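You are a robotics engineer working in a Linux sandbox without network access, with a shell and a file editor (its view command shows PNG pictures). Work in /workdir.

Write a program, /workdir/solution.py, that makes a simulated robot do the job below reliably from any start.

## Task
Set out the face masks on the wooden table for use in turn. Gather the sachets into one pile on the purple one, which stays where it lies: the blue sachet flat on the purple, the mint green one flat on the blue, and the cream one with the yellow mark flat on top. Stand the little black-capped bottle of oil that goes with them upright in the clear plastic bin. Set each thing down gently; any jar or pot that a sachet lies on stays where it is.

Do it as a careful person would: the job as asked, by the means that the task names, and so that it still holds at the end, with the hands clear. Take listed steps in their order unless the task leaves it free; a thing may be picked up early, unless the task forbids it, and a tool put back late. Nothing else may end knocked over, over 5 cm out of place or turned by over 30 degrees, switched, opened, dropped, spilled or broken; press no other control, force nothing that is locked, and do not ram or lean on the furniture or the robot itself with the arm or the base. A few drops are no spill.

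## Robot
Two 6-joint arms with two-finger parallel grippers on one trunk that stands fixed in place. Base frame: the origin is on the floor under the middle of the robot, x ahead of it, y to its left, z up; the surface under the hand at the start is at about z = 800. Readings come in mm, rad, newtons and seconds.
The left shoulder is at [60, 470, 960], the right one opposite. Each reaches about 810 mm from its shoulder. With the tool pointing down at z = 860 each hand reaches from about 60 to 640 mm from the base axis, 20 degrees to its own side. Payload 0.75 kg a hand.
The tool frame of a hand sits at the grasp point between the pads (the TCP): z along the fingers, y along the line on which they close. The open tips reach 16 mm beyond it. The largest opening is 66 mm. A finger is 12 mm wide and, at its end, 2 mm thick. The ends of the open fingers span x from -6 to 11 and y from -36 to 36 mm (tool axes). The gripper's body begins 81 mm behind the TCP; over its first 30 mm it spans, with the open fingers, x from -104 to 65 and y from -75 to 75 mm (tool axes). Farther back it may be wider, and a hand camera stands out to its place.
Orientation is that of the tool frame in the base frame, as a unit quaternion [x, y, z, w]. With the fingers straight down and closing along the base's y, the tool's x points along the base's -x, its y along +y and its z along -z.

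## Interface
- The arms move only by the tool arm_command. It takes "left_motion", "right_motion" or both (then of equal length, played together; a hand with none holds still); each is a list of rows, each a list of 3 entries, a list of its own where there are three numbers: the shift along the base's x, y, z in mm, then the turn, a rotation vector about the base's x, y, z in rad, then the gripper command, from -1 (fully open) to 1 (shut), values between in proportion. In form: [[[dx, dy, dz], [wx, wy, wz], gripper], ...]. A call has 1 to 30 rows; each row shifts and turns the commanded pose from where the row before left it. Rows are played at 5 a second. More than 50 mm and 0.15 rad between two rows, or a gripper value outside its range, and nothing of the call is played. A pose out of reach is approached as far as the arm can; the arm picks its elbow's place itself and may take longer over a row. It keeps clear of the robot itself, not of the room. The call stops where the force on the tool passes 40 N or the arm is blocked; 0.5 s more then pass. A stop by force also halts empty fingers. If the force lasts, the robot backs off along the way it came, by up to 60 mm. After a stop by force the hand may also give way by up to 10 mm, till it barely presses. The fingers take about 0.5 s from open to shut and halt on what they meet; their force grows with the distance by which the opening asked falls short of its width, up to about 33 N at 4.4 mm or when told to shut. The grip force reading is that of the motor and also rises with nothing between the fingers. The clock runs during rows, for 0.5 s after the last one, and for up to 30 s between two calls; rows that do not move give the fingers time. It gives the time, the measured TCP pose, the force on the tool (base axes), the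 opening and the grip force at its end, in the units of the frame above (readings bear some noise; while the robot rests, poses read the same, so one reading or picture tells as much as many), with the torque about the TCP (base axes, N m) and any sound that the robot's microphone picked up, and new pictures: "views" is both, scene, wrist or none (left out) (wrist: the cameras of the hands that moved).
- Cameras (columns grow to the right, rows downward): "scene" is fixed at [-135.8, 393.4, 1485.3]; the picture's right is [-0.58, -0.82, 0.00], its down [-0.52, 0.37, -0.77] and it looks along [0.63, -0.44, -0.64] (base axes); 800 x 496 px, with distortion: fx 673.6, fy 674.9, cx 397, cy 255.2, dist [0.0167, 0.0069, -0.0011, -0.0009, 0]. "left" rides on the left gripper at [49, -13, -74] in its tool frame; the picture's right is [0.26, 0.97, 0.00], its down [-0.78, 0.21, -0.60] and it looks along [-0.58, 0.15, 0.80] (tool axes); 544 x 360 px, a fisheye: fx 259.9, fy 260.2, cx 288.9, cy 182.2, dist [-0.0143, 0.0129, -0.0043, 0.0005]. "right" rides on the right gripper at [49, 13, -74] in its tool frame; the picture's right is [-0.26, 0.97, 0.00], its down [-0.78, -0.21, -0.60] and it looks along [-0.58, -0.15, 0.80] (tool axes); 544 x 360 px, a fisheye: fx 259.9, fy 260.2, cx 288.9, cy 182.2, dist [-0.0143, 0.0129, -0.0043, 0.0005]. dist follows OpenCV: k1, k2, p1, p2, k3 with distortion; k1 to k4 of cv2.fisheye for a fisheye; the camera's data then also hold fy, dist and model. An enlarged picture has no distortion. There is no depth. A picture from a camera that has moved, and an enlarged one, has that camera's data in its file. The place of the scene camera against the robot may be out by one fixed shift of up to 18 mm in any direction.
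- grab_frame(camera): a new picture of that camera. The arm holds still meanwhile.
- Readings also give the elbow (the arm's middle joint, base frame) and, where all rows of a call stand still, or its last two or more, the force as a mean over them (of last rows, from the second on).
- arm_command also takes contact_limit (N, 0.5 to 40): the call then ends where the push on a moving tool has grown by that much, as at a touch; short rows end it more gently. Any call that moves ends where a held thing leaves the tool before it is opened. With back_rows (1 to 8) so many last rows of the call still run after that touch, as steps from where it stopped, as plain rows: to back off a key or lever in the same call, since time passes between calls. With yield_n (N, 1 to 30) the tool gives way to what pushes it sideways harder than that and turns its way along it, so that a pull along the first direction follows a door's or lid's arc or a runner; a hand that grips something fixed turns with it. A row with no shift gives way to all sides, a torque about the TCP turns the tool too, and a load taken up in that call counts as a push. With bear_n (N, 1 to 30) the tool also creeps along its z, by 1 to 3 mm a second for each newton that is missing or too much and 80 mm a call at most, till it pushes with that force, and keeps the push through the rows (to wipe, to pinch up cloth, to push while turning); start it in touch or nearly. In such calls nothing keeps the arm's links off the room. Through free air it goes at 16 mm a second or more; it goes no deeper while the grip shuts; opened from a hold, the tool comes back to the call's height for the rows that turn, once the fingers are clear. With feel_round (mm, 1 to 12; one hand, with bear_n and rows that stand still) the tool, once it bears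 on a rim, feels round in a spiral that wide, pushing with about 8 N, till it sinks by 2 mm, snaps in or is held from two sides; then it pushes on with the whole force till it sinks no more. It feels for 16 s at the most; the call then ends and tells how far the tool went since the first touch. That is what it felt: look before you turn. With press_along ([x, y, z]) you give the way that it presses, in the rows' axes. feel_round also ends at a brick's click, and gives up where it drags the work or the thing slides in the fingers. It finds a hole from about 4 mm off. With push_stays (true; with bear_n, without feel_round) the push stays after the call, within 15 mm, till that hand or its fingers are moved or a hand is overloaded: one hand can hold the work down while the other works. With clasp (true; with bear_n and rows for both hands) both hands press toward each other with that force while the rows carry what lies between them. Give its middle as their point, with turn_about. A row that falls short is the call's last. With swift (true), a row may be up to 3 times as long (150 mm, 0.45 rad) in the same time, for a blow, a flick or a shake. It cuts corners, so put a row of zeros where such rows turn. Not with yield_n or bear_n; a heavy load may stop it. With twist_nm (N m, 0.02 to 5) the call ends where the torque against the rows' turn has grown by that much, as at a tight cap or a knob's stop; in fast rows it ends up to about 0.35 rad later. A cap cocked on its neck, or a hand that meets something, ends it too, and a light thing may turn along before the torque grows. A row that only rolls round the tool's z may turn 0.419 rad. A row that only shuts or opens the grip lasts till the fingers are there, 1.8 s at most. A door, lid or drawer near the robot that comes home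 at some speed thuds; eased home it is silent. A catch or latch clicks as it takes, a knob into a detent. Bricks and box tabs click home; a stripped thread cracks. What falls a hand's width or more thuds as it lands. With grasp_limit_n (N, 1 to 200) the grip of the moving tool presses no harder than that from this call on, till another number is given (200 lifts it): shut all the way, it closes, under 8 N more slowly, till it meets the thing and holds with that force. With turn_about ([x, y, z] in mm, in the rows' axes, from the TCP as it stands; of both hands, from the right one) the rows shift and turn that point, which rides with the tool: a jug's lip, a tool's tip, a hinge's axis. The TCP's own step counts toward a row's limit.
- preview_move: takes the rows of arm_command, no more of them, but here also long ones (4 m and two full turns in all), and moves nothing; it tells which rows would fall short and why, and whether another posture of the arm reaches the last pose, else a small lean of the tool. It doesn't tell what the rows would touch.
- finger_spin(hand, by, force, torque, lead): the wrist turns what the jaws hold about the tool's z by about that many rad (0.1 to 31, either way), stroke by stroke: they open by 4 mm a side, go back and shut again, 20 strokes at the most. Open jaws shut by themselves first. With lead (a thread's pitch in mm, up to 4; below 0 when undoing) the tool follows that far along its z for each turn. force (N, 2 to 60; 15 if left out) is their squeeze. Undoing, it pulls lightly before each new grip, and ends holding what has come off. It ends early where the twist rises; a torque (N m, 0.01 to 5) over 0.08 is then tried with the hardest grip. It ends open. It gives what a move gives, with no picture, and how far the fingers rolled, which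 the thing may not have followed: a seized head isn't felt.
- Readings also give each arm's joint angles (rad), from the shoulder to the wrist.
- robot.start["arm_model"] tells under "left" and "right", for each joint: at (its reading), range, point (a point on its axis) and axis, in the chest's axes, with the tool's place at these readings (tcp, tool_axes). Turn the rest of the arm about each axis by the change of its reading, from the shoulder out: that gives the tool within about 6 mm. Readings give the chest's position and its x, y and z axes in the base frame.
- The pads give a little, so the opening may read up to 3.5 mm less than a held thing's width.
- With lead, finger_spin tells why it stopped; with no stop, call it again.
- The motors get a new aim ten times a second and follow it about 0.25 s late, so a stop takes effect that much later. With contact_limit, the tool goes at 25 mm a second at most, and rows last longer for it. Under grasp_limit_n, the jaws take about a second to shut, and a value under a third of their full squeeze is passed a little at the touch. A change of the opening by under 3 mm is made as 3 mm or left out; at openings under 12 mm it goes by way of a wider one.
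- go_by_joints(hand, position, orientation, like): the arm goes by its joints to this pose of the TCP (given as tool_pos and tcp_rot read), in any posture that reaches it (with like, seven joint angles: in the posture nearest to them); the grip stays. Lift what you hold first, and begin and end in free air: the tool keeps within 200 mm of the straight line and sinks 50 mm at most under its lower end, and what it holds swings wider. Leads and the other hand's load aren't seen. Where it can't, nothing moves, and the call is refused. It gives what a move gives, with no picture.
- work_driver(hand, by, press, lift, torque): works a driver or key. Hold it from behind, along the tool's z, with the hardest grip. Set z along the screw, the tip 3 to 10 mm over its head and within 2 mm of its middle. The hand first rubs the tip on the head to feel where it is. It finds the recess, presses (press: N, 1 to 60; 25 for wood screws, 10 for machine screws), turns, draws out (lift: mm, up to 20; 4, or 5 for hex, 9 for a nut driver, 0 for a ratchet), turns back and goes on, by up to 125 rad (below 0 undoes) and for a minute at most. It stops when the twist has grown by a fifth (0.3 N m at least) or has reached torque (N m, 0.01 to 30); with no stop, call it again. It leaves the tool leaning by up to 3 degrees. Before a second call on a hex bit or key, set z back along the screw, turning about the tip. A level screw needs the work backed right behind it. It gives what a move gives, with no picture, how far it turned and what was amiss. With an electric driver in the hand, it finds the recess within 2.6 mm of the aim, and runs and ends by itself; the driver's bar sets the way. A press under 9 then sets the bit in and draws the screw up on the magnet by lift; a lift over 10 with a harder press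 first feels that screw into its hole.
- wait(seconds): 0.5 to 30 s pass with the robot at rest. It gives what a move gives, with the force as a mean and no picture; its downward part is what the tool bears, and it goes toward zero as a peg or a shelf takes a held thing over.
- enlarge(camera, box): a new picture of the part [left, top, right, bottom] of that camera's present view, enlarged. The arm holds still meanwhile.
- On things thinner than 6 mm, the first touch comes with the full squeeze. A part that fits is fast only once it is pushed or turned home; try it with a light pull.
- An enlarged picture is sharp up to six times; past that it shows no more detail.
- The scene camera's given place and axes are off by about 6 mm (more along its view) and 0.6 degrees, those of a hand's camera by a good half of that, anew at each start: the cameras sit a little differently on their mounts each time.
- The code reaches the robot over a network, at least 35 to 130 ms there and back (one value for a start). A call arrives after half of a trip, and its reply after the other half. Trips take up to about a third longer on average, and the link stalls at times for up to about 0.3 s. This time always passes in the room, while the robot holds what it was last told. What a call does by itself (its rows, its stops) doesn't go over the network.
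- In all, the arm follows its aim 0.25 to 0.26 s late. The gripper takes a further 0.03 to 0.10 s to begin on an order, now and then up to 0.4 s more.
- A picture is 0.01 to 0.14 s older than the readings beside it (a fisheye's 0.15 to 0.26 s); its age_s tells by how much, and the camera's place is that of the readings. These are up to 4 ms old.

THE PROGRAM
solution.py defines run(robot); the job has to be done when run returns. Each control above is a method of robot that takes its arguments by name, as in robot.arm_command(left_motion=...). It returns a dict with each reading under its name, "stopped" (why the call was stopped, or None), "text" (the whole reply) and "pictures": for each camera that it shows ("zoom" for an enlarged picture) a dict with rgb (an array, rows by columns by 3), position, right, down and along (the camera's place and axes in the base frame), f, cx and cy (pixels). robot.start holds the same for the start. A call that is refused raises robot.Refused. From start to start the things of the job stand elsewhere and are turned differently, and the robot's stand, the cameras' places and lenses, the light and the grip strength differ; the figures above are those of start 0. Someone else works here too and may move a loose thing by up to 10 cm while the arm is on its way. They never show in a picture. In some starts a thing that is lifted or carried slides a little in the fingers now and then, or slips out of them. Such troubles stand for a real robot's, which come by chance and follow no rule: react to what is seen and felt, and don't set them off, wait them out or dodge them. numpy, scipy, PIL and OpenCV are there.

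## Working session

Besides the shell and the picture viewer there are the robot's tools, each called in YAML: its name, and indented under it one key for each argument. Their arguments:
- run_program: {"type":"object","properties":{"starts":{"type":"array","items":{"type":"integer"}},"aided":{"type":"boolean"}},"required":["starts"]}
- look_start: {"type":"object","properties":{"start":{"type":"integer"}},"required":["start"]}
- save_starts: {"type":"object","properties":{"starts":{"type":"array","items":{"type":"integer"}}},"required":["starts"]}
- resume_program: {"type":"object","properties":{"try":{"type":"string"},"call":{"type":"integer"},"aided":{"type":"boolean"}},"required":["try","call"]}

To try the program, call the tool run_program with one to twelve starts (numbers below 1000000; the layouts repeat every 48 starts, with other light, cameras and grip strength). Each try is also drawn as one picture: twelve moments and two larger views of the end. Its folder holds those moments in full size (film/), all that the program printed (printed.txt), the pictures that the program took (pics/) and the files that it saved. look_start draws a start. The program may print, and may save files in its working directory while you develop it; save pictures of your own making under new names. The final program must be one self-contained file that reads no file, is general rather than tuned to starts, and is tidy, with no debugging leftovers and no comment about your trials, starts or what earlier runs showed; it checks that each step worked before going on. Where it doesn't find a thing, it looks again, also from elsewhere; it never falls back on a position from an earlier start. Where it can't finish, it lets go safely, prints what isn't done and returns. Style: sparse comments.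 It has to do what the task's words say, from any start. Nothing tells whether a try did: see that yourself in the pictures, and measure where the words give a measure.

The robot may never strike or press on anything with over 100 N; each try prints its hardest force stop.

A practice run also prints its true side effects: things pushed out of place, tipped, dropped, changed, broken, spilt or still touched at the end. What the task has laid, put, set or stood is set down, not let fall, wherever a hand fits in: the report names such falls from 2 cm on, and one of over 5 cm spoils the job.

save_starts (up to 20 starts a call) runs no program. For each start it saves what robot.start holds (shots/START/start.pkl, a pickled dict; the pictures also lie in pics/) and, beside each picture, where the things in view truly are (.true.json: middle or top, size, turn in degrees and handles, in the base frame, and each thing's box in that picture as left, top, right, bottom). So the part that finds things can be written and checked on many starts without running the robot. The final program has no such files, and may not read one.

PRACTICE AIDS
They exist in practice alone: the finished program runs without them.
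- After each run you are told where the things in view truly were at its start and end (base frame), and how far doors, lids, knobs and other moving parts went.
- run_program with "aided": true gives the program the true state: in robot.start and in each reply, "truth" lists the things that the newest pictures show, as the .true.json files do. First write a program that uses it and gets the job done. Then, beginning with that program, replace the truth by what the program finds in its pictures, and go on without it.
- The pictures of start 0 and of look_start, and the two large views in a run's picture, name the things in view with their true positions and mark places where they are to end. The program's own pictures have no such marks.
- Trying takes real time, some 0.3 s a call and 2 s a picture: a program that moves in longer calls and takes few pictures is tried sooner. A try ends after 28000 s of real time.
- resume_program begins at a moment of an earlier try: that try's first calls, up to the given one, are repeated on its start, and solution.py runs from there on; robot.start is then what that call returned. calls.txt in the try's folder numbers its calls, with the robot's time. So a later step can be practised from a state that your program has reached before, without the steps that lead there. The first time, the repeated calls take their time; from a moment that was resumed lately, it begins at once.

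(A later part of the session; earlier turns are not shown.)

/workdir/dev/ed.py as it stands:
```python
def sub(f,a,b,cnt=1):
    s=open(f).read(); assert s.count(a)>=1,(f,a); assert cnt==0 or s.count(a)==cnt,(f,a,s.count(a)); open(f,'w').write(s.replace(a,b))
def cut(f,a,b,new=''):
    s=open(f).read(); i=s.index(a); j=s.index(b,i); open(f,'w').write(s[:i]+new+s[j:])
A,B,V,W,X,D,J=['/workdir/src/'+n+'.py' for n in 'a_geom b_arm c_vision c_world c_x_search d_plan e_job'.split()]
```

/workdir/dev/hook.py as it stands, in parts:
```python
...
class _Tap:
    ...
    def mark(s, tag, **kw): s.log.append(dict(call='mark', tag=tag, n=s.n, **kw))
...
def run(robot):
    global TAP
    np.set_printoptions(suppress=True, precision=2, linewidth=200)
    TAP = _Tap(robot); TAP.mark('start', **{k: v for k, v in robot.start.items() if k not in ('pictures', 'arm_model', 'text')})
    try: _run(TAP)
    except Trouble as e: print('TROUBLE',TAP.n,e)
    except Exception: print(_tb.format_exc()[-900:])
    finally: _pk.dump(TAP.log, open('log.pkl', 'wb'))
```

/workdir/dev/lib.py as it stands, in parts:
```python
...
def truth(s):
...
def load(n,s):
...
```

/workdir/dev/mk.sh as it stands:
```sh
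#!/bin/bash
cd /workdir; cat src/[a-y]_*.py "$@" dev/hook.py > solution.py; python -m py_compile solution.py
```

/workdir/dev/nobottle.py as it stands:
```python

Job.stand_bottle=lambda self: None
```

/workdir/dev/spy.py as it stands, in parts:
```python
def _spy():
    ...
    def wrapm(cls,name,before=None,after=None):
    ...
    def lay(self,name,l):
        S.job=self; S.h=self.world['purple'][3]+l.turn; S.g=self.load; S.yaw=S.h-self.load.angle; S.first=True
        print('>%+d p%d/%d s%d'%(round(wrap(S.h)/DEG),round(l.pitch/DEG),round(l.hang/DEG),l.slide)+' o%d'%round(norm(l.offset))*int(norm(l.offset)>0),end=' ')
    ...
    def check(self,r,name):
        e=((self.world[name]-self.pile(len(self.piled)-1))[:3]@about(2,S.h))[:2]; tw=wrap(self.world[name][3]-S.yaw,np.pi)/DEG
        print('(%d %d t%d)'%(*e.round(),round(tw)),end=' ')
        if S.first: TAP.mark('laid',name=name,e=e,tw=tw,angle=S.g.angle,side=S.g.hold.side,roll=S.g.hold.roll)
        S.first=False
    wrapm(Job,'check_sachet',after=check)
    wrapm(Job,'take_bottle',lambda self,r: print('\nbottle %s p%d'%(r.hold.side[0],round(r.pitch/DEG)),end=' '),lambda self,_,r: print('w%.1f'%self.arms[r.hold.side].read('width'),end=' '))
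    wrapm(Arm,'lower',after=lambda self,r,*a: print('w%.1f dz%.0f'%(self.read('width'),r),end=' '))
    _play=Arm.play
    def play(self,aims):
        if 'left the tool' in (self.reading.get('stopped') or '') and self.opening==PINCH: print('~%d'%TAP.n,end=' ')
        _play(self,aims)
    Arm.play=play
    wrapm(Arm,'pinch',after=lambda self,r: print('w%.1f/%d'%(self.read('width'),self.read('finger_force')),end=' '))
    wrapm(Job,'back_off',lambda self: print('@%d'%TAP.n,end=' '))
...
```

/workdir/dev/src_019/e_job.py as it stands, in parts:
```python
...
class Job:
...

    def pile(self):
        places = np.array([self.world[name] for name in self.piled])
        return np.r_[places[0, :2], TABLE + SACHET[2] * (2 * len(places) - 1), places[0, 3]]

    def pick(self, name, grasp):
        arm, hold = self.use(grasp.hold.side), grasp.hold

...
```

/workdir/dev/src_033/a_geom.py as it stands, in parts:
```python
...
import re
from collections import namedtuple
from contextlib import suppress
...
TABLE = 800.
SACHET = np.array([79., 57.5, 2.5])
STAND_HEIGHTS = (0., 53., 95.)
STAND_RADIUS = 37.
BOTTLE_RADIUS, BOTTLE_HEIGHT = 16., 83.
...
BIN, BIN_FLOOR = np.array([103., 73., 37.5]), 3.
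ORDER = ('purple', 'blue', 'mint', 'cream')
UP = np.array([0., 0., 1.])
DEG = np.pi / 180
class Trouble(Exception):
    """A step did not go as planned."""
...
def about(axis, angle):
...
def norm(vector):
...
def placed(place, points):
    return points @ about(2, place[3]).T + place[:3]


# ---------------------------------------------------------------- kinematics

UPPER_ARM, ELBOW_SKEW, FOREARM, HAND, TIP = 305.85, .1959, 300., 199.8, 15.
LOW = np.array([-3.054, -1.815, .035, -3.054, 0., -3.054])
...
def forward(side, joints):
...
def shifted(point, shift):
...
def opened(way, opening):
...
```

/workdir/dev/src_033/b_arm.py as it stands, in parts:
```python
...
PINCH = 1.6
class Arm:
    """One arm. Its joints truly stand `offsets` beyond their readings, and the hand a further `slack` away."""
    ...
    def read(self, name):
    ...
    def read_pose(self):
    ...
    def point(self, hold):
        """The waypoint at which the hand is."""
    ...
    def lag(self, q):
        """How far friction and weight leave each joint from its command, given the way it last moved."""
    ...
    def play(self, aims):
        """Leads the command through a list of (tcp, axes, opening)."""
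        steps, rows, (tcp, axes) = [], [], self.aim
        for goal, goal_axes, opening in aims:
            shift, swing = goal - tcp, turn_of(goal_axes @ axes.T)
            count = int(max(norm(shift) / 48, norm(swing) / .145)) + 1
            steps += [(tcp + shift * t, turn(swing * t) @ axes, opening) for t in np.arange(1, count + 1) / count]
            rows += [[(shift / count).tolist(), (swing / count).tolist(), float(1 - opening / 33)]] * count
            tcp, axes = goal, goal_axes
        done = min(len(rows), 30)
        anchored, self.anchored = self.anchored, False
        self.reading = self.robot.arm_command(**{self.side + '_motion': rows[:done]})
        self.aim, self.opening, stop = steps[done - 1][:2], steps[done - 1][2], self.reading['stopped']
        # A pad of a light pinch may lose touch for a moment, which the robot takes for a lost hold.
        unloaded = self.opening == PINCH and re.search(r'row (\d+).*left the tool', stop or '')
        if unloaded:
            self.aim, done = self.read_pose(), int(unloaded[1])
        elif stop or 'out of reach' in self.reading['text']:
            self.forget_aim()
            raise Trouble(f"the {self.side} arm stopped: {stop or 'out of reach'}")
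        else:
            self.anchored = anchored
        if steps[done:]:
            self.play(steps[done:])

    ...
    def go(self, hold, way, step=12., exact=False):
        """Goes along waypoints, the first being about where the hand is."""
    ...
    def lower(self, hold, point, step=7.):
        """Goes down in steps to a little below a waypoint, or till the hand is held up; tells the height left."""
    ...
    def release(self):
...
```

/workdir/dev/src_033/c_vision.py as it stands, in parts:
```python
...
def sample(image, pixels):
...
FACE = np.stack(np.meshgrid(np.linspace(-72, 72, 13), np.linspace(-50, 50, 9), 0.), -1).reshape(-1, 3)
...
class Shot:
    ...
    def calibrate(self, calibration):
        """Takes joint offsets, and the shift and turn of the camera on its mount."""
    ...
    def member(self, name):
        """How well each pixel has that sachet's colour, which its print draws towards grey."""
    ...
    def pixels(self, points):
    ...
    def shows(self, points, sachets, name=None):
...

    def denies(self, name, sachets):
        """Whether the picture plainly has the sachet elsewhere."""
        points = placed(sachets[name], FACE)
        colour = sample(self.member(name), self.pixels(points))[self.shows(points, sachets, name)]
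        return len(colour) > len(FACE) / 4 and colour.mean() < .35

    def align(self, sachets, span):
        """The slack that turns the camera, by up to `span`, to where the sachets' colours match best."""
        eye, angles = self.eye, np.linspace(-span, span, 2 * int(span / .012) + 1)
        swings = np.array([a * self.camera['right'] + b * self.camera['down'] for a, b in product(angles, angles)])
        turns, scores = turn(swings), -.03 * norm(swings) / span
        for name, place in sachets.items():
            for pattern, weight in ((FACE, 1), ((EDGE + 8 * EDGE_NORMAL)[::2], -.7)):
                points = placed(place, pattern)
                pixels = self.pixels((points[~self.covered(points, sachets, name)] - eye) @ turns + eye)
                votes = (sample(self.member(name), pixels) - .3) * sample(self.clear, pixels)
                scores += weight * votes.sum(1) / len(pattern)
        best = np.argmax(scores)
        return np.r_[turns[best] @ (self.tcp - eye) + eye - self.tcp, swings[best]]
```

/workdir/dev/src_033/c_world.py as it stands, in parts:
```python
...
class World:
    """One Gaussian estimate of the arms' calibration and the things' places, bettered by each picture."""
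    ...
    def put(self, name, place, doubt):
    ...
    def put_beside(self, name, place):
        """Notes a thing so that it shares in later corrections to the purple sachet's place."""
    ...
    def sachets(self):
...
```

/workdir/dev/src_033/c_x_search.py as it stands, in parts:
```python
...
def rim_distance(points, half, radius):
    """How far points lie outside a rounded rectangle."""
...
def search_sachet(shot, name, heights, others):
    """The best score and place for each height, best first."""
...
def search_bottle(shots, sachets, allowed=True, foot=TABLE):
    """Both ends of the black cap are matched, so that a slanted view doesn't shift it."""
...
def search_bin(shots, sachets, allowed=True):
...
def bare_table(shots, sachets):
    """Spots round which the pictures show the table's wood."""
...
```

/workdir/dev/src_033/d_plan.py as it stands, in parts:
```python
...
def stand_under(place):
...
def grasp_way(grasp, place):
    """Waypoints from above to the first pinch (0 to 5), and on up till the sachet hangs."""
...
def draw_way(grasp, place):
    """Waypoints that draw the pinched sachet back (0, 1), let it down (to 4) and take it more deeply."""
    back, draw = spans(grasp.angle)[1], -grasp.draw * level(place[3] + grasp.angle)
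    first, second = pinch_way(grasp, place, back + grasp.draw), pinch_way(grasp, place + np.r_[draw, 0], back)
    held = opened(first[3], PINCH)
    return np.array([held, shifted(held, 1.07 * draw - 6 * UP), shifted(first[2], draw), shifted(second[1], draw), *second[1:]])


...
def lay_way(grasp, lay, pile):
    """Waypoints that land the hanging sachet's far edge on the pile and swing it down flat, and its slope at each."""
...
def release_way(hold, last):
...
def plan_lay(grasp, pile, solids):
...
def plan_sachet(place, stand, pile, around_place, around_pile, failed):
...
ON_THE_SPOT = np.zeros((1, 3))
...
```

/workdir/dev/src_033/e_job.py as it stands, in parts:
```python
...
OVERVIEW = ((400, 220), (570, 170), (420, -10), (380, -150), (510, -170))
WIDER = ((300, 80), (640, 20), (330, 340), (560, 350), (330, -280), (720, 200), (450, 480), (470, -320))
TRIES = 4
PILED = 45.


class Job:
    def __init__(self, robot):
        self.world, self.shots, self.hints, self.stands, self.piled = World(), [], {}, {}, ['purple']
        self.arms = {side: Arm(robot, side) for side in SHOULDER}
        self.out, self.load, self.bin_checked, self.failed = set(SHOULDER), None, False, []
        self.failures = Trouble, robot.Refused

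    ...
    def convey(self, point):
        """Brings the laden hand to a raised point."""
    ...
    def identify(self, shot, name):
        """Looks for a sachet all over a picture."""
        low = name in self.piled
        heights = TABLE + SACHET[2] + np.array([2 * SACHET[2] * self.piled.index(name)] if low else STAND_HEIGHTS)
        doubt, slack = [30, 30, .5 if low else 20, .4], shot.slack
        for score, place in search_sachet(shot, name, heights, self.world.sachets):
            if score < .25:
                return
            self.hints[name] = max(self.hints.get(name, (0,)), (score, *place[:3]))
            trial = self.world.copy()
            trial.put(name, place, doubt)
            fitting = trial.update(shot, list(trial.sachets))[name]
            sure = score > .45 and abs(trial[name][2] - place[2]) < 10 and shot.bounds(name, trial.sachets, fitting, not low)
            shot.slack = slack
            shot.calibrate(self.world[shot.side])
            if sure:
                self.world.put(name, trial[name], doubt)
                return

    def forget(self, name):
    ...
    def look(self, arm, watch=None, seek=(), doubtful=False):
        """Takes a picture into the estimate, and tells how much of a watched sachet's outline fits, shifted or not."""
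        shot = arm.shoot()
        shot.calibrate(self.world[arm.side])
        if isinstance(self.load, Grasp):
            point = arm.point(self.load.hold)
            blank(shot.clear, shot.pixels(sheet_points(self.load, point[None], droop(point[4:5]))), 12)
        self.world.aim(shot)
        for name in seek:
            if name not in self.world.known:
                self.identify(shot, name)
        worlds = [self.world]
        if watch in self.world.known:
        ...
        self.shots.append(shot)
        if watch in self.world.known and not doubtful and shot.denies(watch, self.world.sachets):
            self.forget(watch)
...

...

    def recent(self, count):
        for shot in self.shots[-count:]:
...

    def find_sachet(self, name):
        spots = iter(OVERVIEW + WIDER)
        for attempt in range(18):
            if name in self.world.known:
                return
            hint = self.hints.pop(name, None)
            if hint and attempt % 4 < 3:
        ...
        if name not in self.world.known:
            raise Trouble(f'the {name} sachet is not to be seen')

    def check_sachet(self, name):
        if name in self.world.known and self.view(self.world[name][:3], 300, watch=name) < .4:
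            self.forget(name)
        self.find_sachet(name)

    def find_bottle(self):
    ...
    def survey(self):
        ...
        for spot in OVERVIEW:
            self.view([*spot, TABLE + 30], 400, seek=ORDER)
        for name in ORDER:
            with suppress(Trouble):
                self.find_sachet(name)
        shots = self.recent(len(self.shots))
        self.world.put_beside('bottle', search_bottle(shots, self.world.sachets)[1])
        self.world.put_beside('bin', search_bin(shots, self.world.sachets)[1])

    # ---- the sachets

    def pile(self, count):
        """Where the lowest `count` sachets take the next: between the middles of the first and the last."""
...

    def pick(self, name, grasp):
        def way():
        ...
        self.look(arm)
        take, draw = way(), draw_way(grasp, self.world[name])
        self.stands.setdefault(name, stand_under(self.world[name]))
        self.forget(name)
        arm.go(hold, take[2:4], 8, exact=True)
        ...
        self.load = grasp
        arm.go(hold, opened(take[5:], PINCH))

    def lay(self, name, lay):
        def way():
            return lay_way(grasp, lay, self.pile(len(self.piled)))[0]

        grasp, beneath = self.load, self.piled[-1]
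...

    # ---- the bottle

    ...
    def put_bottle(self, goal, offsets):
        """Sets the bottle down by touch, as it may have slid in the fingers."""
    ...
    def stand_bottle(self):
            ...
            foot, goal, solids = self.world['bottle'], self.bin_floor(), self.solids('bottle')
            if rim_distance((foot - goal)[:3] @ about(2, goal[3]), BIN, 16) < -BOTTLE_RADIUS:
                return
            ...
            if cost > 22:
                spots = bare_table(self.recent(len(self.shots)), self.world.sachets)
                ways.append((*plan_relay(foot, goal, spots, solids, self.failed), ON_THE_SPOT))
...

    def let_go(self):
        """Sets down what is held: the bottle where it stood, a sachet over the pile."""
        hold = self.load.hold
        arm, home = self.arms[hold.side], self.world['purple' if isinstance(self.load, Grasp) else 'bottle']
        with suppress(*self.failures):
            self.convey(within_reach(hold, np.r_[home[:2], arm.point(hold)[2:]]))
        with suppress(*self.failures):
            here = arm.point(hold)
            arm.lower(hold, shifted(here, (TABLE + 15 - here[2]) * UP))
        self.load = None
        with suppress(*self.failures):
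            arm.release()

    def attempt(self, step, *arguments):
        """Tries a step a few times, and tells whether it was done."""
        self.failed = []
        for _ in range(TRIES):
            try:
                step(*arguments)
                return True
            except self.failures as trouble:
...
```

View /workdir/view/a.png

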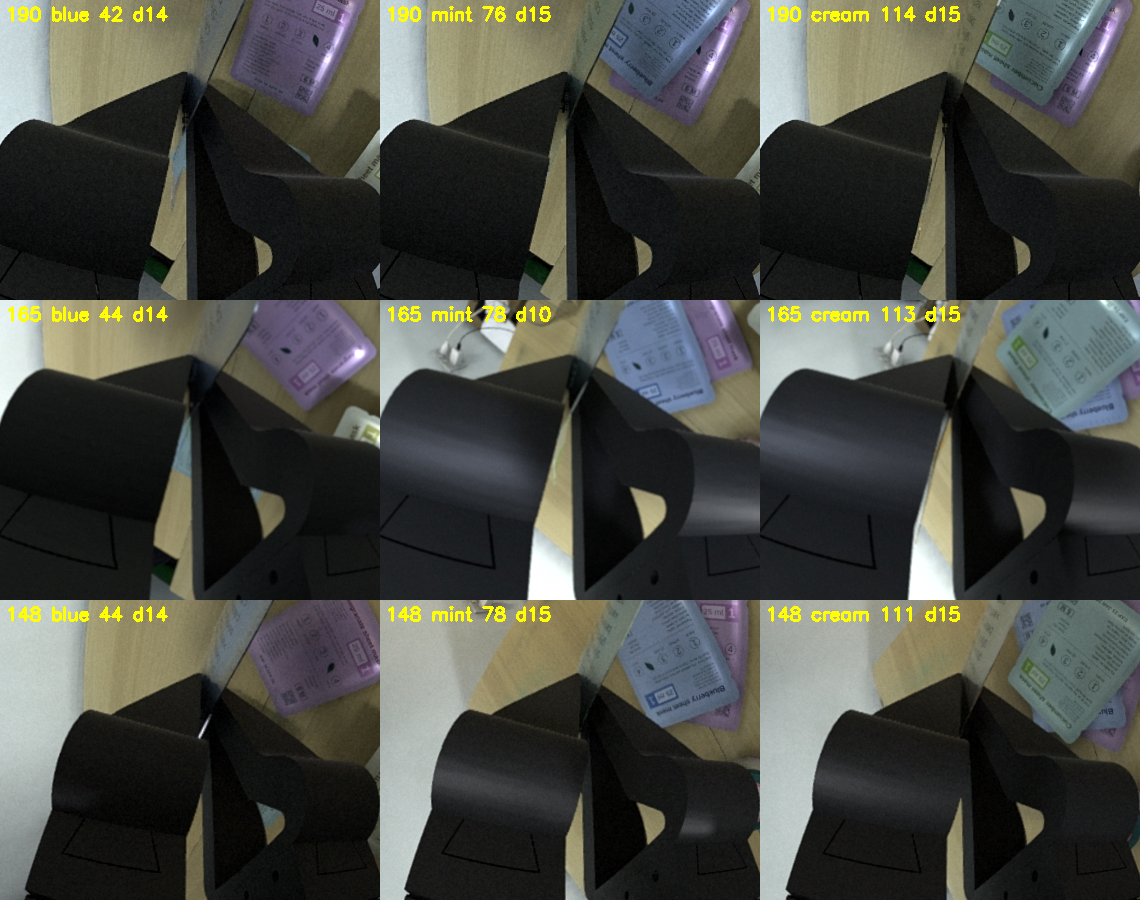

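```bash
cd /workdir; cat > /tmp/e.py <<'E'
exec(open('dev/ed.py').read())
sub(A,"from collections import namedtuple","from collections import deque, namedtuple")
cut(V,"    def denies(self","    def align(",'''    def tint(self, name, sachets):
        """How much of a sachet's place has its colour; not a number where too little of it shows."""
        points = placed(sachets[name], FACE)
        colour = sample(self.member(name), self.pixels(points))[self.shows(points, sachets, name)]
        return colour.mean() if len(colour) > len(FACE) / 4 else np.nan

''')
sub(J,"shot.denies(watch, self.world.sachets):","shot.tint(watch, self.world.sachets) < .35:")
sub(J,"TRIES = 4\nPILED = 45.\n","TRIES, KEPT_SHOTS = 4, 12\nRAISED = TABLE + 30\n")
sub(J,"        self.world, self.shots, self.hints, self.stands, self.piled = World(), [], {}, {}, ['purple']\n",
"        self.world, self.shots, self.hints = World(), deque(maxlen=KEPT_SHOTS), {}\n        self.stands, self.piled = {}, ['purple']\n")
cut(J,"        low = name in self.piled\n","            if score < .25:",'''        layer, slack = self.piled.index(name) if name in self.piled else 0, shot.slack
        heights = TABLE + SACHET[2] + np.array([2 * SACHET[2] * layer, *STAND_HEIGHTS * (name != 'purple')])
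        for score, place in search_sachet(shot, name, heights, self.world.sachets):
            low = name in self.piled and place[2] < RAISED
            doubt = [30, 30, .5 if low else 20, .4]
''')
sub(A,"STAND_HEIGHTS = (0., 53., 95.)","STAND_HEIGHTS = (53., 95.)")
cut(J,"    def recent(self","    def find_sachet(",'''    def calibrated(self, shots):
        for shot in shots:
            shot.calibrate(self.world[shot.side])
        return shots

    def recent(self, count):
        return self.calibrated(list(self.shots)[-count:])

''')
sub(J,'''seek=ORDER)
        for name in ORDER:''','''seek=ORDER)
        overview = self.recent(len(OVERVIEW))
        for name in ORDER:''')
sub(J,'''        shots = self.recent(len(self.shots))
        self.world.put_beside('bottle', search_bottle(shots, self.world.sachets)[1])
        self.world.put_beside('bin', search_bin(shots, self.world.sachets)[1])
''','''        self.calibrated(overview)
        self.world.put_beside('bottle', search_bottle(overview, self.world.sachets)[1])
        self.world.put_beside('bin', search_bin(overview, self.world.sachets)[1])
''')
sub(J,"bare_table(self.recent(len(self.shots))","bare_table(self.recent(KEPT_SHOTS)")
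sub(J,'''        take, draw = way(), draw_way(grasp, self.world[name])
        self.stands.setdefault(name, stand_under(self.world[name]))
''','''        place = self.world[name]
        take, draw = grasp_way(grasp, place), draw_way(grasp, place)
        self.stands.setdefault(name, stand_under(place))
''')
sub(J,'''        arm.go(hold, opened(take[5:], PINCH))
''','''        arm.go(hold, opened(take[5:], PINCH))
        self.look(arm)
        if self.shots[-1].tint(name, {name: place}) > .65:
            self.load = None
            raise Trouble(f'the {name} sachet has stayed on its stand')
''')
cut(J,"    def lay(self, name, lay):","    # ---- the bottle",'''    def lay_down(self, way):
        """Swings the hanging sachet down flat and draws the fingers out."""
        hold = self.load.hold
        arm, away = self.arms[hold.side], release_way(hold, way[-1])
        arm.go(hold, way, 8, exact=True)
        self.load = None
        arm.go(hold, away[:2], 6)
        arm.go(hold, away[1:3], 5)
        arm.go(hold, away[2:], 15)

    def lay(self, name, lay):
        def way():
            return lay_way(grasp, lay, self.pile())[0]

        grasp, beneath = self.load, self.piled[-1]
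        arm = self.convey(way()[0])
        for step in range(2):
            self.look(arm, watch=beneath, doubtful=beneath != 'purple')
            if beneath not in self.world.known:
                raise Trouble('the pile is not where it was')
            if step == 0:
                arm.go(grasp.hold, way()[:2])
        try:
            self.lay_down(way()[1:])
        finally:
            if not self.load:
                self.world.put(name, self.pile() + [0, 0, 2 * SACHET[2], lay.turn - grasp.angle], [12, 12, 1, .15])
                self.piled.append(name)

    def stack(self, name):
        if name not in self.piled:
            self.find_sachet(self.piled[-1])
            if self.load:
                lay = plan_lay(self.load, self.pile(), self.solids())
            else:
                self.find_sachet(name)
                place, solids = self.world[name], self.solids(name)
                if place[2] < RAISED:
                    raise Trouble(f'the {name} sachet lies flat, where no finger gets under it')
                stand = self.stands.get(name, stand_under(place))
                grasp, lay = plan_sachet(place, stand.place, self.pile(), solids, solids + [stand], self.failed)
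                self.failed.append(grasp)
                self.pick(name, grasp)
            self.lay(name, lay)
        self.check_sachet(name)
        if self.world[name][2] > RAISED or not lies_within(self.world[name], self.world[self.piled[-2]], SACHET):
            self.piled.pop()
            raise Trouble(f'the {name} sachet has not come to lie on the pile')

''')
cut(J,"    def pile(self, count):","    def pick(",'''    def pile(self):
        """Where the pile takes the next sachet: between the middles of its lowest and its uppermost one."""
        first, last = self.world[self.piled[0]], self.world[self.piled[-1]]
        return np.r_[(first[:2] + last[:2]) / 2, TABLE + SACHET[2] * (2 * len(self.piled) - 1), first[3]]

''')
sub(J,"if rim_distance((foot - goal)[:3] @ about(2, goal[3]), BIN, 16) < -BOTTLE_RADIUS:","if lies_within(foot, goal, BIN - BOTTLE_RADIUS):")
sub(A,'''    return points @ about(2, place[3]).T + place[:3]
''','''    return points @ about(2, place[3]).T + place[:3]


def lies_within(point, place, half):
    return (np.abs((point - place)[:3] @ about(2, place[3])) < half)[:2].all()
''')
cut(J,"    def let_go(self):","    def attempt(",'''    def let_go(self):
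        """Sets down what is held: a sachet where the pile last lay, the bottle where it stood, or else on the spot."""
        hold = self.load.hold
        arm = self.arms[hold.side]
        with suppress(*self.failures):
            if isinstance(self.load, Grasp):
                way = lay_way(self.load, plan_lay(self.load, self.pile(), self.solids()), self.pile())[0]
                self.convey(way[0])
                self.lay_down(way)
            else:
                self.put_bottle(self.world['bottle'], ON_THE_SPOT)
        if self.load:
            self.load = None
            with suppress(*self.failures):
                here = arm.point(hold)
                arm.lower(hold, shifted(here, (TABLE + 15 - here[2]) * UP))
            with suppress(*self.failures):
                arm.release()

''')
E
python /tmp/e.py && grep -n "pile(" src/e_job.py dev/spy.py | cut -c1-170
```

```text
src/e_job.py:201:    def pile(self):
src/e_job.py:248:            return lay_way(grasp, lay, self.pile())[0]
src/e_job.py:262:                self.world.put(name, self.pile() + [0, 0, 2 * SACHET[2], lay.turn - grasp.angle], [12, 12, 1, .15])
src/e_job.py:269:                lay = plan_lay(self.load, self.pile(), self.solids())
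src/e_job.py:276:                grasp, lay = plan_sachet(place, stand.place, self.pile(), solids, solids + [stand], self.failed)
src/e_job.py:372:                way = lay_way(self.load, plan_lay(self.load, self.pile(), self.solids()), self.pile())[0]
dev/spy.py:28:        e=((self.world[name]-self.pile(len(self.piled)-1))[:3]@about(2,S.h))[:2]; tw=wrap(self.world[name][3]-S.yaw,np.pi)/DEG
```

```bash
cd /workdir; cat > /tmp/e.py <<'E'
exec(open('dev/ed.py').read())
cut(J,"    def lay_down(self, way):","    # ---- the bottle",'''    def withdraw(self, last):
        """Opens the fingers and draws them out from under the laid sachet."""
        hold, self.load = self.load.hold, None
        arm, away = self.arms[hold.side], release_way(hold, last)
        arm.go(hold, away[:2], 6)
        arm.go(hold, away[1:3], 5)
        arm.go(hold, away[2:], 15)

    def lay(self, name, lay):
        def way():
            return lay_way(grasp, lay, self.pile())[0]

        def look():
            self.look(arm, watch=beneath, doubtful=beneath != 'purple')
            if beneath not in self.world.known:
                raise Trouble('the pile is not where it was')

        grasp, beneath = self.load, self.piled[-1]
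        arm = self.convey(way()[0])
        look()
        arm.go(grasp.hold, way()[:2])
        look()
        down = way()[1:]
        arm.go(grasp.hold, down, 8, exact=True)
        self.world.put(name, self.pile() + [0, 0, 2 * SACHET[2], lay.turn - grasp.angle], [12, 12, 1, .15])
        self.piled.append(name)
        self.withdraw(down[-1])

    def fetch(self, name):
        place, solids = self.world[name], self.solids(name)
        stand = self.stands.get(name, stand_under(place))
        grasp, lay = plan_sachet(place, stand.place, self.pile(), solids, solids + [stand], self.failed)
        self.failed.append(grasp)
        self.pick(name, grasp)
        self.lay(name, lay)

    def stack(self, name):
        if name not in self.piled:
            self.find_sachet(self.piled[-1])
            if self.load:
                self.lay(name, plan_lay(self.load, self.pile(), self.solids()))
            elif self.find_sachet(name)[2] > RAISED:
                self.fetch(name)
            else:
                self.piled.append(name)
        place = self.check_sachet(name)
        if place[2] > RAISED:
            self.piled.pop()
            raise Trouble(f'the {name} sachet is still on its stand')
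        if not lies_within(place, self.world[self.piled[-2]], SACHET):
            raise Trouble(f'the {name} sachet lies off the pile')

''')
sub(J,'''                self.convey(way[0])
                self.lay_down(way)
''','''                self.convey(way[0]).go(hold, way, 8)
                self.withdraw(way[-1])
''')
sub(J,'''            if name in self.world.known:
                return
            hint =''','''            if name in self.world.known:
                return self.world[name]
            hint =''')
sub(J,'''        if name not in self.world.known:
            raise Trouble(f'the {name} sachet is not to be seen')
''','''        raise Trouble(f'the {name} sachet is not to be seen')
''')
sub(J,'''            self.forget(name)
        self.find_sachet(name)
''','''            self.forget(name)
        return self.find_sachet(name)
''')
sub('dev/spy.py',"        e=((self.world[name]-self.pile(len(self.piled)-1))[:3]@about(2,S.h))[:2]","        t=(self.world['purple']+self.world[self.piled[-2]])/2+np.r_[S.off,0]; e=((self.world[name]-t)[:3]@about(2,S.h))[:2]")
sub('dev/spy.py',"S.first=True","S.first=True; S.off=l.offset")
sub('dev/spy.py',"    _play=Arm.play","    wrapm(Shot,'tint',after=lambda self,r,name,sa: print('T%.2f'%r,end=' ') if len(sa)==1 and not r<.2 else 0)\n    _play=Arm.play")
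sub('dev/hook.py',"    finally: _pk","    finally: import resource; print('M%d'%(resource.getrusage(0).ru_maxrss/1024),end=''); _pk")
E
python /tmp/e.py
cat > dev/spy_bite.py <<'E'

def _spy2():
    go=Arm.go; S=type('S',(),{'on':None})()
    def g(self,hold,way,*a,**k):
        go(self,hold,way,*a,**k)
        if S.on:
            r=self.robot.grab_frame(camera=self.side)
            TAP.mark('bite',name=S.on,pt=self.point(hold),goal=np.array(way[-1]),truth=r.get('truth'))
    Arm.go=g
    f=Job.fetch
    def fetch(self,name):
        S.on=name; f(self,name); S.on=None
    Job.fetch=fetch
    st=Job.stack
    Job.stack=lambda self,name: st(self,name) if name!='cream' else None
_spy2()
E
dev/mk.sh dev/nobottle.py dev/spy.py dev/spy_bite.py
```

```text
(no output)
```

run_program:
  starts: [190,165,148,184]
  aided: true

```text
start 190: the program ran to its end; ended at 187 s after 130 calls; force stops 0; side effects: none; picture: runs/034_start190/film.png
truly, at the start (base frame, mm): oil dropper bottle middle [400.0, 101.0, 840.0], turned -90.0 degrees; clear organiser bin top [501.0, -153.0, 803.0], turned 3.0 degrees; face mask sachet middle [370.0, -39.0, 897.0], turned -90.0 degrees; face mask sachet middle [578.0, 159.0, 802.0], turned -180.0 degrees; face mask sachet middle [580.0, 311.0, 855.0], turned -90.0 degrees; face mask sachet middle [380.0, 241.0, 855.0], turned -90.0 degrees; cotton bud pot middle [370.0, -39.0, 847.0], turned -90.0 degrees; lid middle [400.0, 101.0, 874.0], turned -90.0 degrees; clear organiser bin middle [501.0, -153.0, 837.0], turned 3.0 degrees; clay mask jar middle [380.0, 241.0, 825.0], turned -90.0 degrees; face cream jar middle [580.0, 311.0, 825.0], turned -90.0 degrees
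truly, at the end (base frame, mm): oil dropper bottle middle [400.0, 101.0, 840.0], turned -90.0 degrees; clear organiser bin top [501.0, -153.0, 803.0], turned 3.0 degrees; face mask sachet middle [616.0, 137.0, 806.0]; face mask sachet middle [578.0, 159.0, 802.0], turned -180.0 degrees; face mask sachet middle [596.0, 144.0, 810.0]; face mask sachet middle [380.0, 241.0, 855.0], turned -90.0 degrees; lid middle [580.0, 309.0, 848.0], turned -90.0 degrees; dial middle [-50.0, -720.0, 868.0], turned to 0.0 degrees (shut 0.0, open 355.0)
truly, parts that move: dial turns from 0 (shut) to 355 (open) degrees: 0 at the start, 0 to 0 on the way, 0 at the end
views 5
bl lu f102 p20 w1.9/3 w1.9/3 >-1 p57/58 s0 o20 ~53 ~54 (20 -7 t10) 
mi lu f90 p20 w1.1/0 w1.8/1 >-1 p57/58 s0 (0 -5 t-1) Done: the sachets are piled and the bottle stands in the bin.
M237

start 165: the program ran to its end; ended at 186 s after 125 calls; force stops 0; side effects: none; picture: runs/034_start165/film.png
truly, at the start (base frame, mm): oil dropper bottle middle [400.0, 69.0, 840.0], turned -90.0 degrees; clear organiser bin top [527.0, -109.0, 803.0], turned 2.0 degrees; face mask sachet middle [370.0, -71.0, 897.0], turned -90.0 degrees; face mask sachet middle [536.0, 114.0, 802.0], turned 62.0 degrees; face mask sachet middle [580.0, 279.0, 855.0], turned -90.0 degrees; face mask sachet middle [380.0, 209.0, 855.0], turned -90.0 degrees; cotton bud pot middle [370.0, -71.0, 847.0], turned -90.0 degrees; lid middle [400.0, 69.0, 874.0], turned -90.0 degrees; clay mask jar middle [380.0, 209.0, 825.0], turned -90.0 degrees; clear organiser bin middle [527.0, -109.0, 837.0], turned 2.0 degrees; face cream jar middle [580.0, 279.0, 825.0], turned -90.0 degrees
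truly, at the end (base frame, mm): oil dropper bottle middle [400.0, 69.0, 840.0], turned -90.0 degrees; clear organiser bin top [527.0, -109.0, 803.0], turned 2.0 degrees; face mask sachet middle [566.0, 89.0, 806.0]; face mask sachet middle [532.0, 116.0, 802.0], turned 62.0 degrees; face mask sachet middle [550.0, 105.0, 810.0]; face mask sachet middle [380.0, 209.0, 855.0], turned -90.0 degrees; clay mask jar middle [380.0, 209.0, 825.0], turned -90.0 degrees
views 5
bl lu f102 p20 w1.7/1 w1.1/32 >-7 p57/58 s0 <bl0.30?70>(33 -21 t-29) 
mi lu f90 p20 w1.1/2 w1.4/2 >-77 p57/58 s0 (-5 -1 t3) Done: the sachets are piled and the bottle stands in the bin.
M243

start 148: the program ran to its end; ended at 183 s after 123 calls; force stops 0; side effects: none; picture: runs/034_start148/film.png
truly, at the start (base frame, mm): oil dropper bottle middle [450.0, 66.0, 840.0], turned -90.0 degrees; clear organiser bin top [564.0, -148.0, 803.0], turned -175.0 degrees; face mask sachet middle [420.0, -74.0, 897.0], turned -90.0 degrees; face mask sachet middle [615.0, 119.0, 802.0], turned 141.0 degrees; face mask sachet middle [630.0, 276.0, 855.0], turned -90.0 degrees; face mask sachet middle [430.0, 206.0, 855.0], turned -90.0 degrees; cotton bud pot middle [420.0, -74.0, 847.0], turned -90.0 degrees; lid middle [450.0, 66.0, 874.0], turned -90.0 degrees; clear organiser bin middle [564.0, -148.0, 837.0], turned -175.0 degrees; clay mask jar middle [430.0, 206.0, 825.0], turned -90.0 degrees; face cream jar middle [630.0, 276.0, 825.0], turned -90.0 degrees
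truly, at the end (base frame, mm): oil dropper bottle middle [450.0, 66.0, 840.0], turned -90.0 degrees; clear organiser bin top [564.0, -148.0, 803.0], turned -175.0 degrees; face mask sachet middle [634.0, 99.0, 807.0]; face mask sachet middle [615.0, 119.0, 802.0], turned 141.0 degrees; face mask sachet middle [625.0, 97.0, 811.0]; face mask sachet middle [430.0, 206.0, 855.0], turned -90.0 degrees
truly, parts that move: dial turns from 0 (shut) to 355 (open) degrees: 0 at the start, 0 to 0 on the way, 0 at the end
views 5
bl lu f102 p20 w2.0/2 w1.6/2 >-2 p47/48 s0 o20 (8 -8 t4) 
mi lu f90 p24 w2.0/0 w2.0/2 >-62 p47/48 s0 (10 -7 t-1) Done: the sachets are piled and the bottle stands in the bin.
M237

start 184: the program ran to its end; ended at 200 s after 134 calls; force stops 0; side effects: none; picture: runs/034_start184/film.png
truly, at the start (base frame, mm): oil dropper bottle middle [350.0, -117.0, 840.0], turned -90.0 degrees; clear organiser bin top [469.0, -298.0, 803.0], turned 173.0 degrees; face mask sachet middle [320.0, -257.0, 897.0], turned -90.0 degrees; face mask sachet middle [617.0, -80.0, 802.0], turned -100.0 degrees; face mask sachet middle [530.0, 93.0, 855.0], turned -90.0 degrees; face mask sachet middle [330.0, 23.0, 855.0], turned -90.0 degrees; lid middle [330.0, 23.0, 848.0], turned -90.0 degrees; clay mask jar middle [330.0, 23.0, 825.0], turned -90.0 degrees; lid middle [350.0, -117.0, 874.0], turned -90.0 degrees; cotton bud pot middle [320.0, -257.0, 847.0], turned -90.0 degrees; face cream jar middle [530.0, 93.0, 825.0], turned -90.0 degrees; clear organiser bin middle [469.0, -298.0, 837.0], turned 173.0 degrees
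truly, at the end (base frame, mm): oil dropper bottle middle [350.0, -117.0, 840.0], turned -90.0 degrees; clear organiser bin top [469.0, -298.0, 803.0], turned 173.0 degrees; face mask sachet middle [625.0, -74.0, 807.0]; face mask sachet middle [617.0, -80.0, 802.0], turned -100.0 degrees; face mask sachet middle [621.0, -70.0, 811.0]; face mask sachet middle [330.0, 23.0, 855.0], turned -90.0 degrees; cotton bud pot middle [320.0, -253.0, 847.0], turned -90.0 degrees; clear organiser bin middle [469.0, -298.0, 837.0], turned 173.0 degrees
views 8
bl ru f90 p20 w1.6/1 w1.2/1 >+15 p47/48 s0 (9 4 t3) 
mi ru f78 p20 w1.9/2 w1.9/1 >+15 p47/48 s0 (1 7 t-1) Done: the sachets are piled and the bottle stands in the bin.
M236
```

```bash
cd /workdir; cat > dev/bite.py <<'E'
exec(open('/workdir/dev/lib.py').read())
n=int(sys.argv[1])
for s in map(int,sys.argv[2:]):
    L=load(n,s); W=truth(s); prev={k:W[k][:3] for k in ORDER}; last=None
    for r in L:
        if r['call']=='mark' and r['tag']=='bite':
            nm=r['name']; C=np.array([t['centre'] for t in r['truth'] if t['name']=='face mask sachet' and 'centre' in t])
            oth=[prev[k] for k in ORDER if k!=nm]
            C=[c for c in C if min(norm(c-o) for o in oth)>3.5]
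            pt=r['pt']
            if nm!=last: print(s,nm); last=nm
            if not len(C): print('  -'); continue
            c=min(C,key=lambda c:norm(c-pt[:3])); prev[nm]=c
            d=(c-pt[:3])@about(2,pt[3])
            print('  %3d o%2d p%2d rel %4d %4d %4d |%3d| moved %s err %s'%(r['n'],pt[5],pt[4]/DEG,*d.round(),np.hypot(d[0],d[2]),((c-W[nm][:3])@about(2,pt[3])).round().astype(int),((pt-r['goal'])[:3]@about(2,pt[3])).round().astype(int)))
E
python dev/bite.py 34 190 165 | cut -c1-100
```

```text
190 blue
   25 o46 p20 rel   69   -5  -71 | 99| moved [0 0 0] err [-1  1  1]
   30 o46 p20 rel   61   -6  -10 | 61| moved [0 0 0] err [-1  1 -1]
   36 o46 p20 rel   31   -4   -7 | 31| moved [1 0 0] err [-1  0 -4]
   38 o14 p20 rel   37   -7  -20 | 41| moved [2 0 2] err [-1  2 -3]
   42 o 1 p20 rel   39  -12  -10 | 40| moved [-11  -8   4] err [-1  0 -3]
   44 o46 p19 rel   19  -12   -9 | 20| moved [-10  -8  -4] err [ 0  0 -1]
   46 o14 p20 rel   28  -15  -17 | 32| moved [-8 -8  4] err [-2  1 -4]
   50 o 1 p70 rel    4  -16  -33 | 33| moved [-25 -14 100] err [-4  0 -3]
   56 o 1 p57 rel    7   -6  -32 | 32| moved [229 201 102] err [1 4 8]
   60 o 1 p56 rel    6   -7  -34 | 34| moved [251 183  40] err [ 1  5 15]
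   66 o 1 p55 rel   21   -5  -16 | 26| moved [217 182 -70] err [ 3  0 10]
   68 o24 p56 rel   33   -7  -43 | 54| moved [237 181 -92] err [1 1 8]
   70 o24 p56 rel   69   -6  -27 | 74| moved [239 179 -92] err [2 0 4]
   72 o24 p56 rel   88   -4 -183 |203| moved [236 183 -92] err [ 3 -1 10]
190 mint
   81 o46 p20 rel   69   -2  -71 | 98| moved [0 0 0] err [ 1 -1  0]
   85 o46 p20 rel   61   -2  -11 | 61| moved [0 0 0] err [ 1 -1  0]
   90 o46 p20 rel   32   -3  -12 | 33| moved [0 0 0] err [1 0 1]
   92 o14 p20 rel   41   -4  -22 | 46| moved [2 0 2] err [-2  1 -1]
   96 o 1 p20 rel   44   -6  -17 | 47| moved [-10  -1   4] err [-1  2  2]
  100 o46 p20 rel   22   -5   -9 | 24| moved [-10  -1  -2] err [0 1 0]
  102 o14 p20 rel   27   -5  -21 | 34| moved [-10  -1   6] err [0 0 1]
  106 o 1 p69 rel    7   -4  -31 | 31| moved [-13 -13 124] err [ 1 -4  4]
  110 o 1 p57 rel    4   -6  -30 | 30| moved [  22 -161  126] err [-3 -1  4]
  114 o 1 p57 rel    3   -6  -30 | 30| moved [  32 -168   64] err [-2  0  4]
  120 o 1 p57 rel   20   -5  -12 | 23| moved [  13 -167  -28] err [-1 -1 -1]
  122 o24 p56 rel   18   -5  -18 | 25| moved [  22 -167  -28] err [0 0 0]
  124 o24 p57 rel   53   -7  -21 | 57| moved [  17 -167  -46] err [-1  2 -3]
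  126 o24 p57 rel   73   -4 -174 |188| moved [  18 -167  -46] err [-1 -1  0]
165 blue
   25 o46 p20 rel   72    5  -71 |101| moved [0 0 0] err [0 0 1]
   29 o46 p20 rel   64    6  -10 | 64| moved [0 0 0] err [ 0 -1  0]
   34 o46 p20 rel   33    3   -9 | 34| moved [0 0 0] err [ 0  1 -1]
   36 o14 p20 rel   39    2  -21 | 44| moved [2 1 2] err [ 0  2 -2]
   40 o 1 p20 rel   43    4  -12 | 44| moved [-8  1  2] err [ 0  1 -3]
   42 o46 p20 rel   23    4   -9 | 24| moved [-9  0 -4] err [1 0 0]
   44 o14 p20 rel   29    3  -17 | 33| moved [-9  1  4] err [-1  2 -4]
   48 o 1 p70 rel    3   -1  -36 | 36| moved [-43 -12  98] err [0 2 0]
   52 o 1 p57 rel    8   11  -32 | 33| moved [168 213  94] err [0 1 1]
   56 o 1 p57 rel    7    3  -39 | 39| moved [169 203  20] err [0 2 0]
   61 o 1 p57 rel   35  -14   -8 | 35| moved [145 185 -72] err [-1  0 -1]
   63 o24 p57 rel   16    6  -39 | 42| moved [139 205 -96] err [0 0 0]
   65 o24 p57 rel   53    7  -24 | 58| moved [138 205 -96] err [ 0 -1 -3]
   67 o24 p56 rel   72    9 -175 |189| moved [138 205 -96] err [ 1 -3 -2]
165 mint
   78 o46 p20 rel   65   -1  -69 | 94| moved [0 0 0] err [ 1 -1 -1]
   84 o46 p19 rel   59   -2   -9 | 59| moved [0 0 0] err [ 0  0 -1]
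   88 o46 p19 rel   28   -2  -11 | 30| moved [0 0 0] err [1 0 0]
   90 o14 p20 rel   35    0  -21 | 41| moved [2 1 2] err [ 0 -1 -1]
   94 o 1 p20 rel   38   -2  -15 | 41| moved [-10   1   4] err [1 1 1]
   96 o46 p20 rel   17   -1   -8 | 19| moved [-11   1  -2] err [0 0 0]
   98 o14 p20 rel   22   -1  -17 | 28| moved [-10   1   4] err [ 1  0 -2]
  102 o 1 p69 rel    3   -1  -28 | 28| moved [-16 -12 124] err [0 1 1]
  106 o 1 p57 rel    5    2  -28 | 28| moved [174 -76 126] err [ 0 -1  3]
  110 o 1 p57 rel    5    2  -28 | 28| moved [185 -67  66] err [ 0 -1  3]
  115 o 1 p57 rel   21    1  -10 | 23| moved [161 -67 -26] err [-2 -1  0]
  117 o24 p56 rel   17    0  -18 | 24| moved [169 -67 -24] err [1 0 3]
  119 o24 p57 rel   49   -1  -24 | 54| moved [163 -68 -46] err [0 0 0]
  121 o24 p56 rel   70   -3 -177 |190| moved [162 -69 -46] err [-2  2  3]
```

```bash
cd /workdir; cat > /tmp/e.py <<'E'
exec(open('dev/ed.py').read())
sub(D,"shifted(held, 1.07 * draw - 6 * UP), shifted(first[2], draw), shifted(second[1], draw), *second[1:]])",
 "shifted(held, 1.3 * draw - 6 * UP), shifted(first[2], 1.2 * draw), shifted(second[1], draw), *second[1:]])")
sub(B,'''            self.aim, done = self.read_pose(), int(unloaded[1])
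''','''            self.trend, done = np.array([0., 1, 1, 0, 0, 0]), int(unloaded[1])
            self.aim = forward(self.side, self.joints - self.lag(self.joints) + self.bias)
''')
E
python /tmp/e.py; dev/mk.sh dev/spy.py
```

```text
(no output)
```

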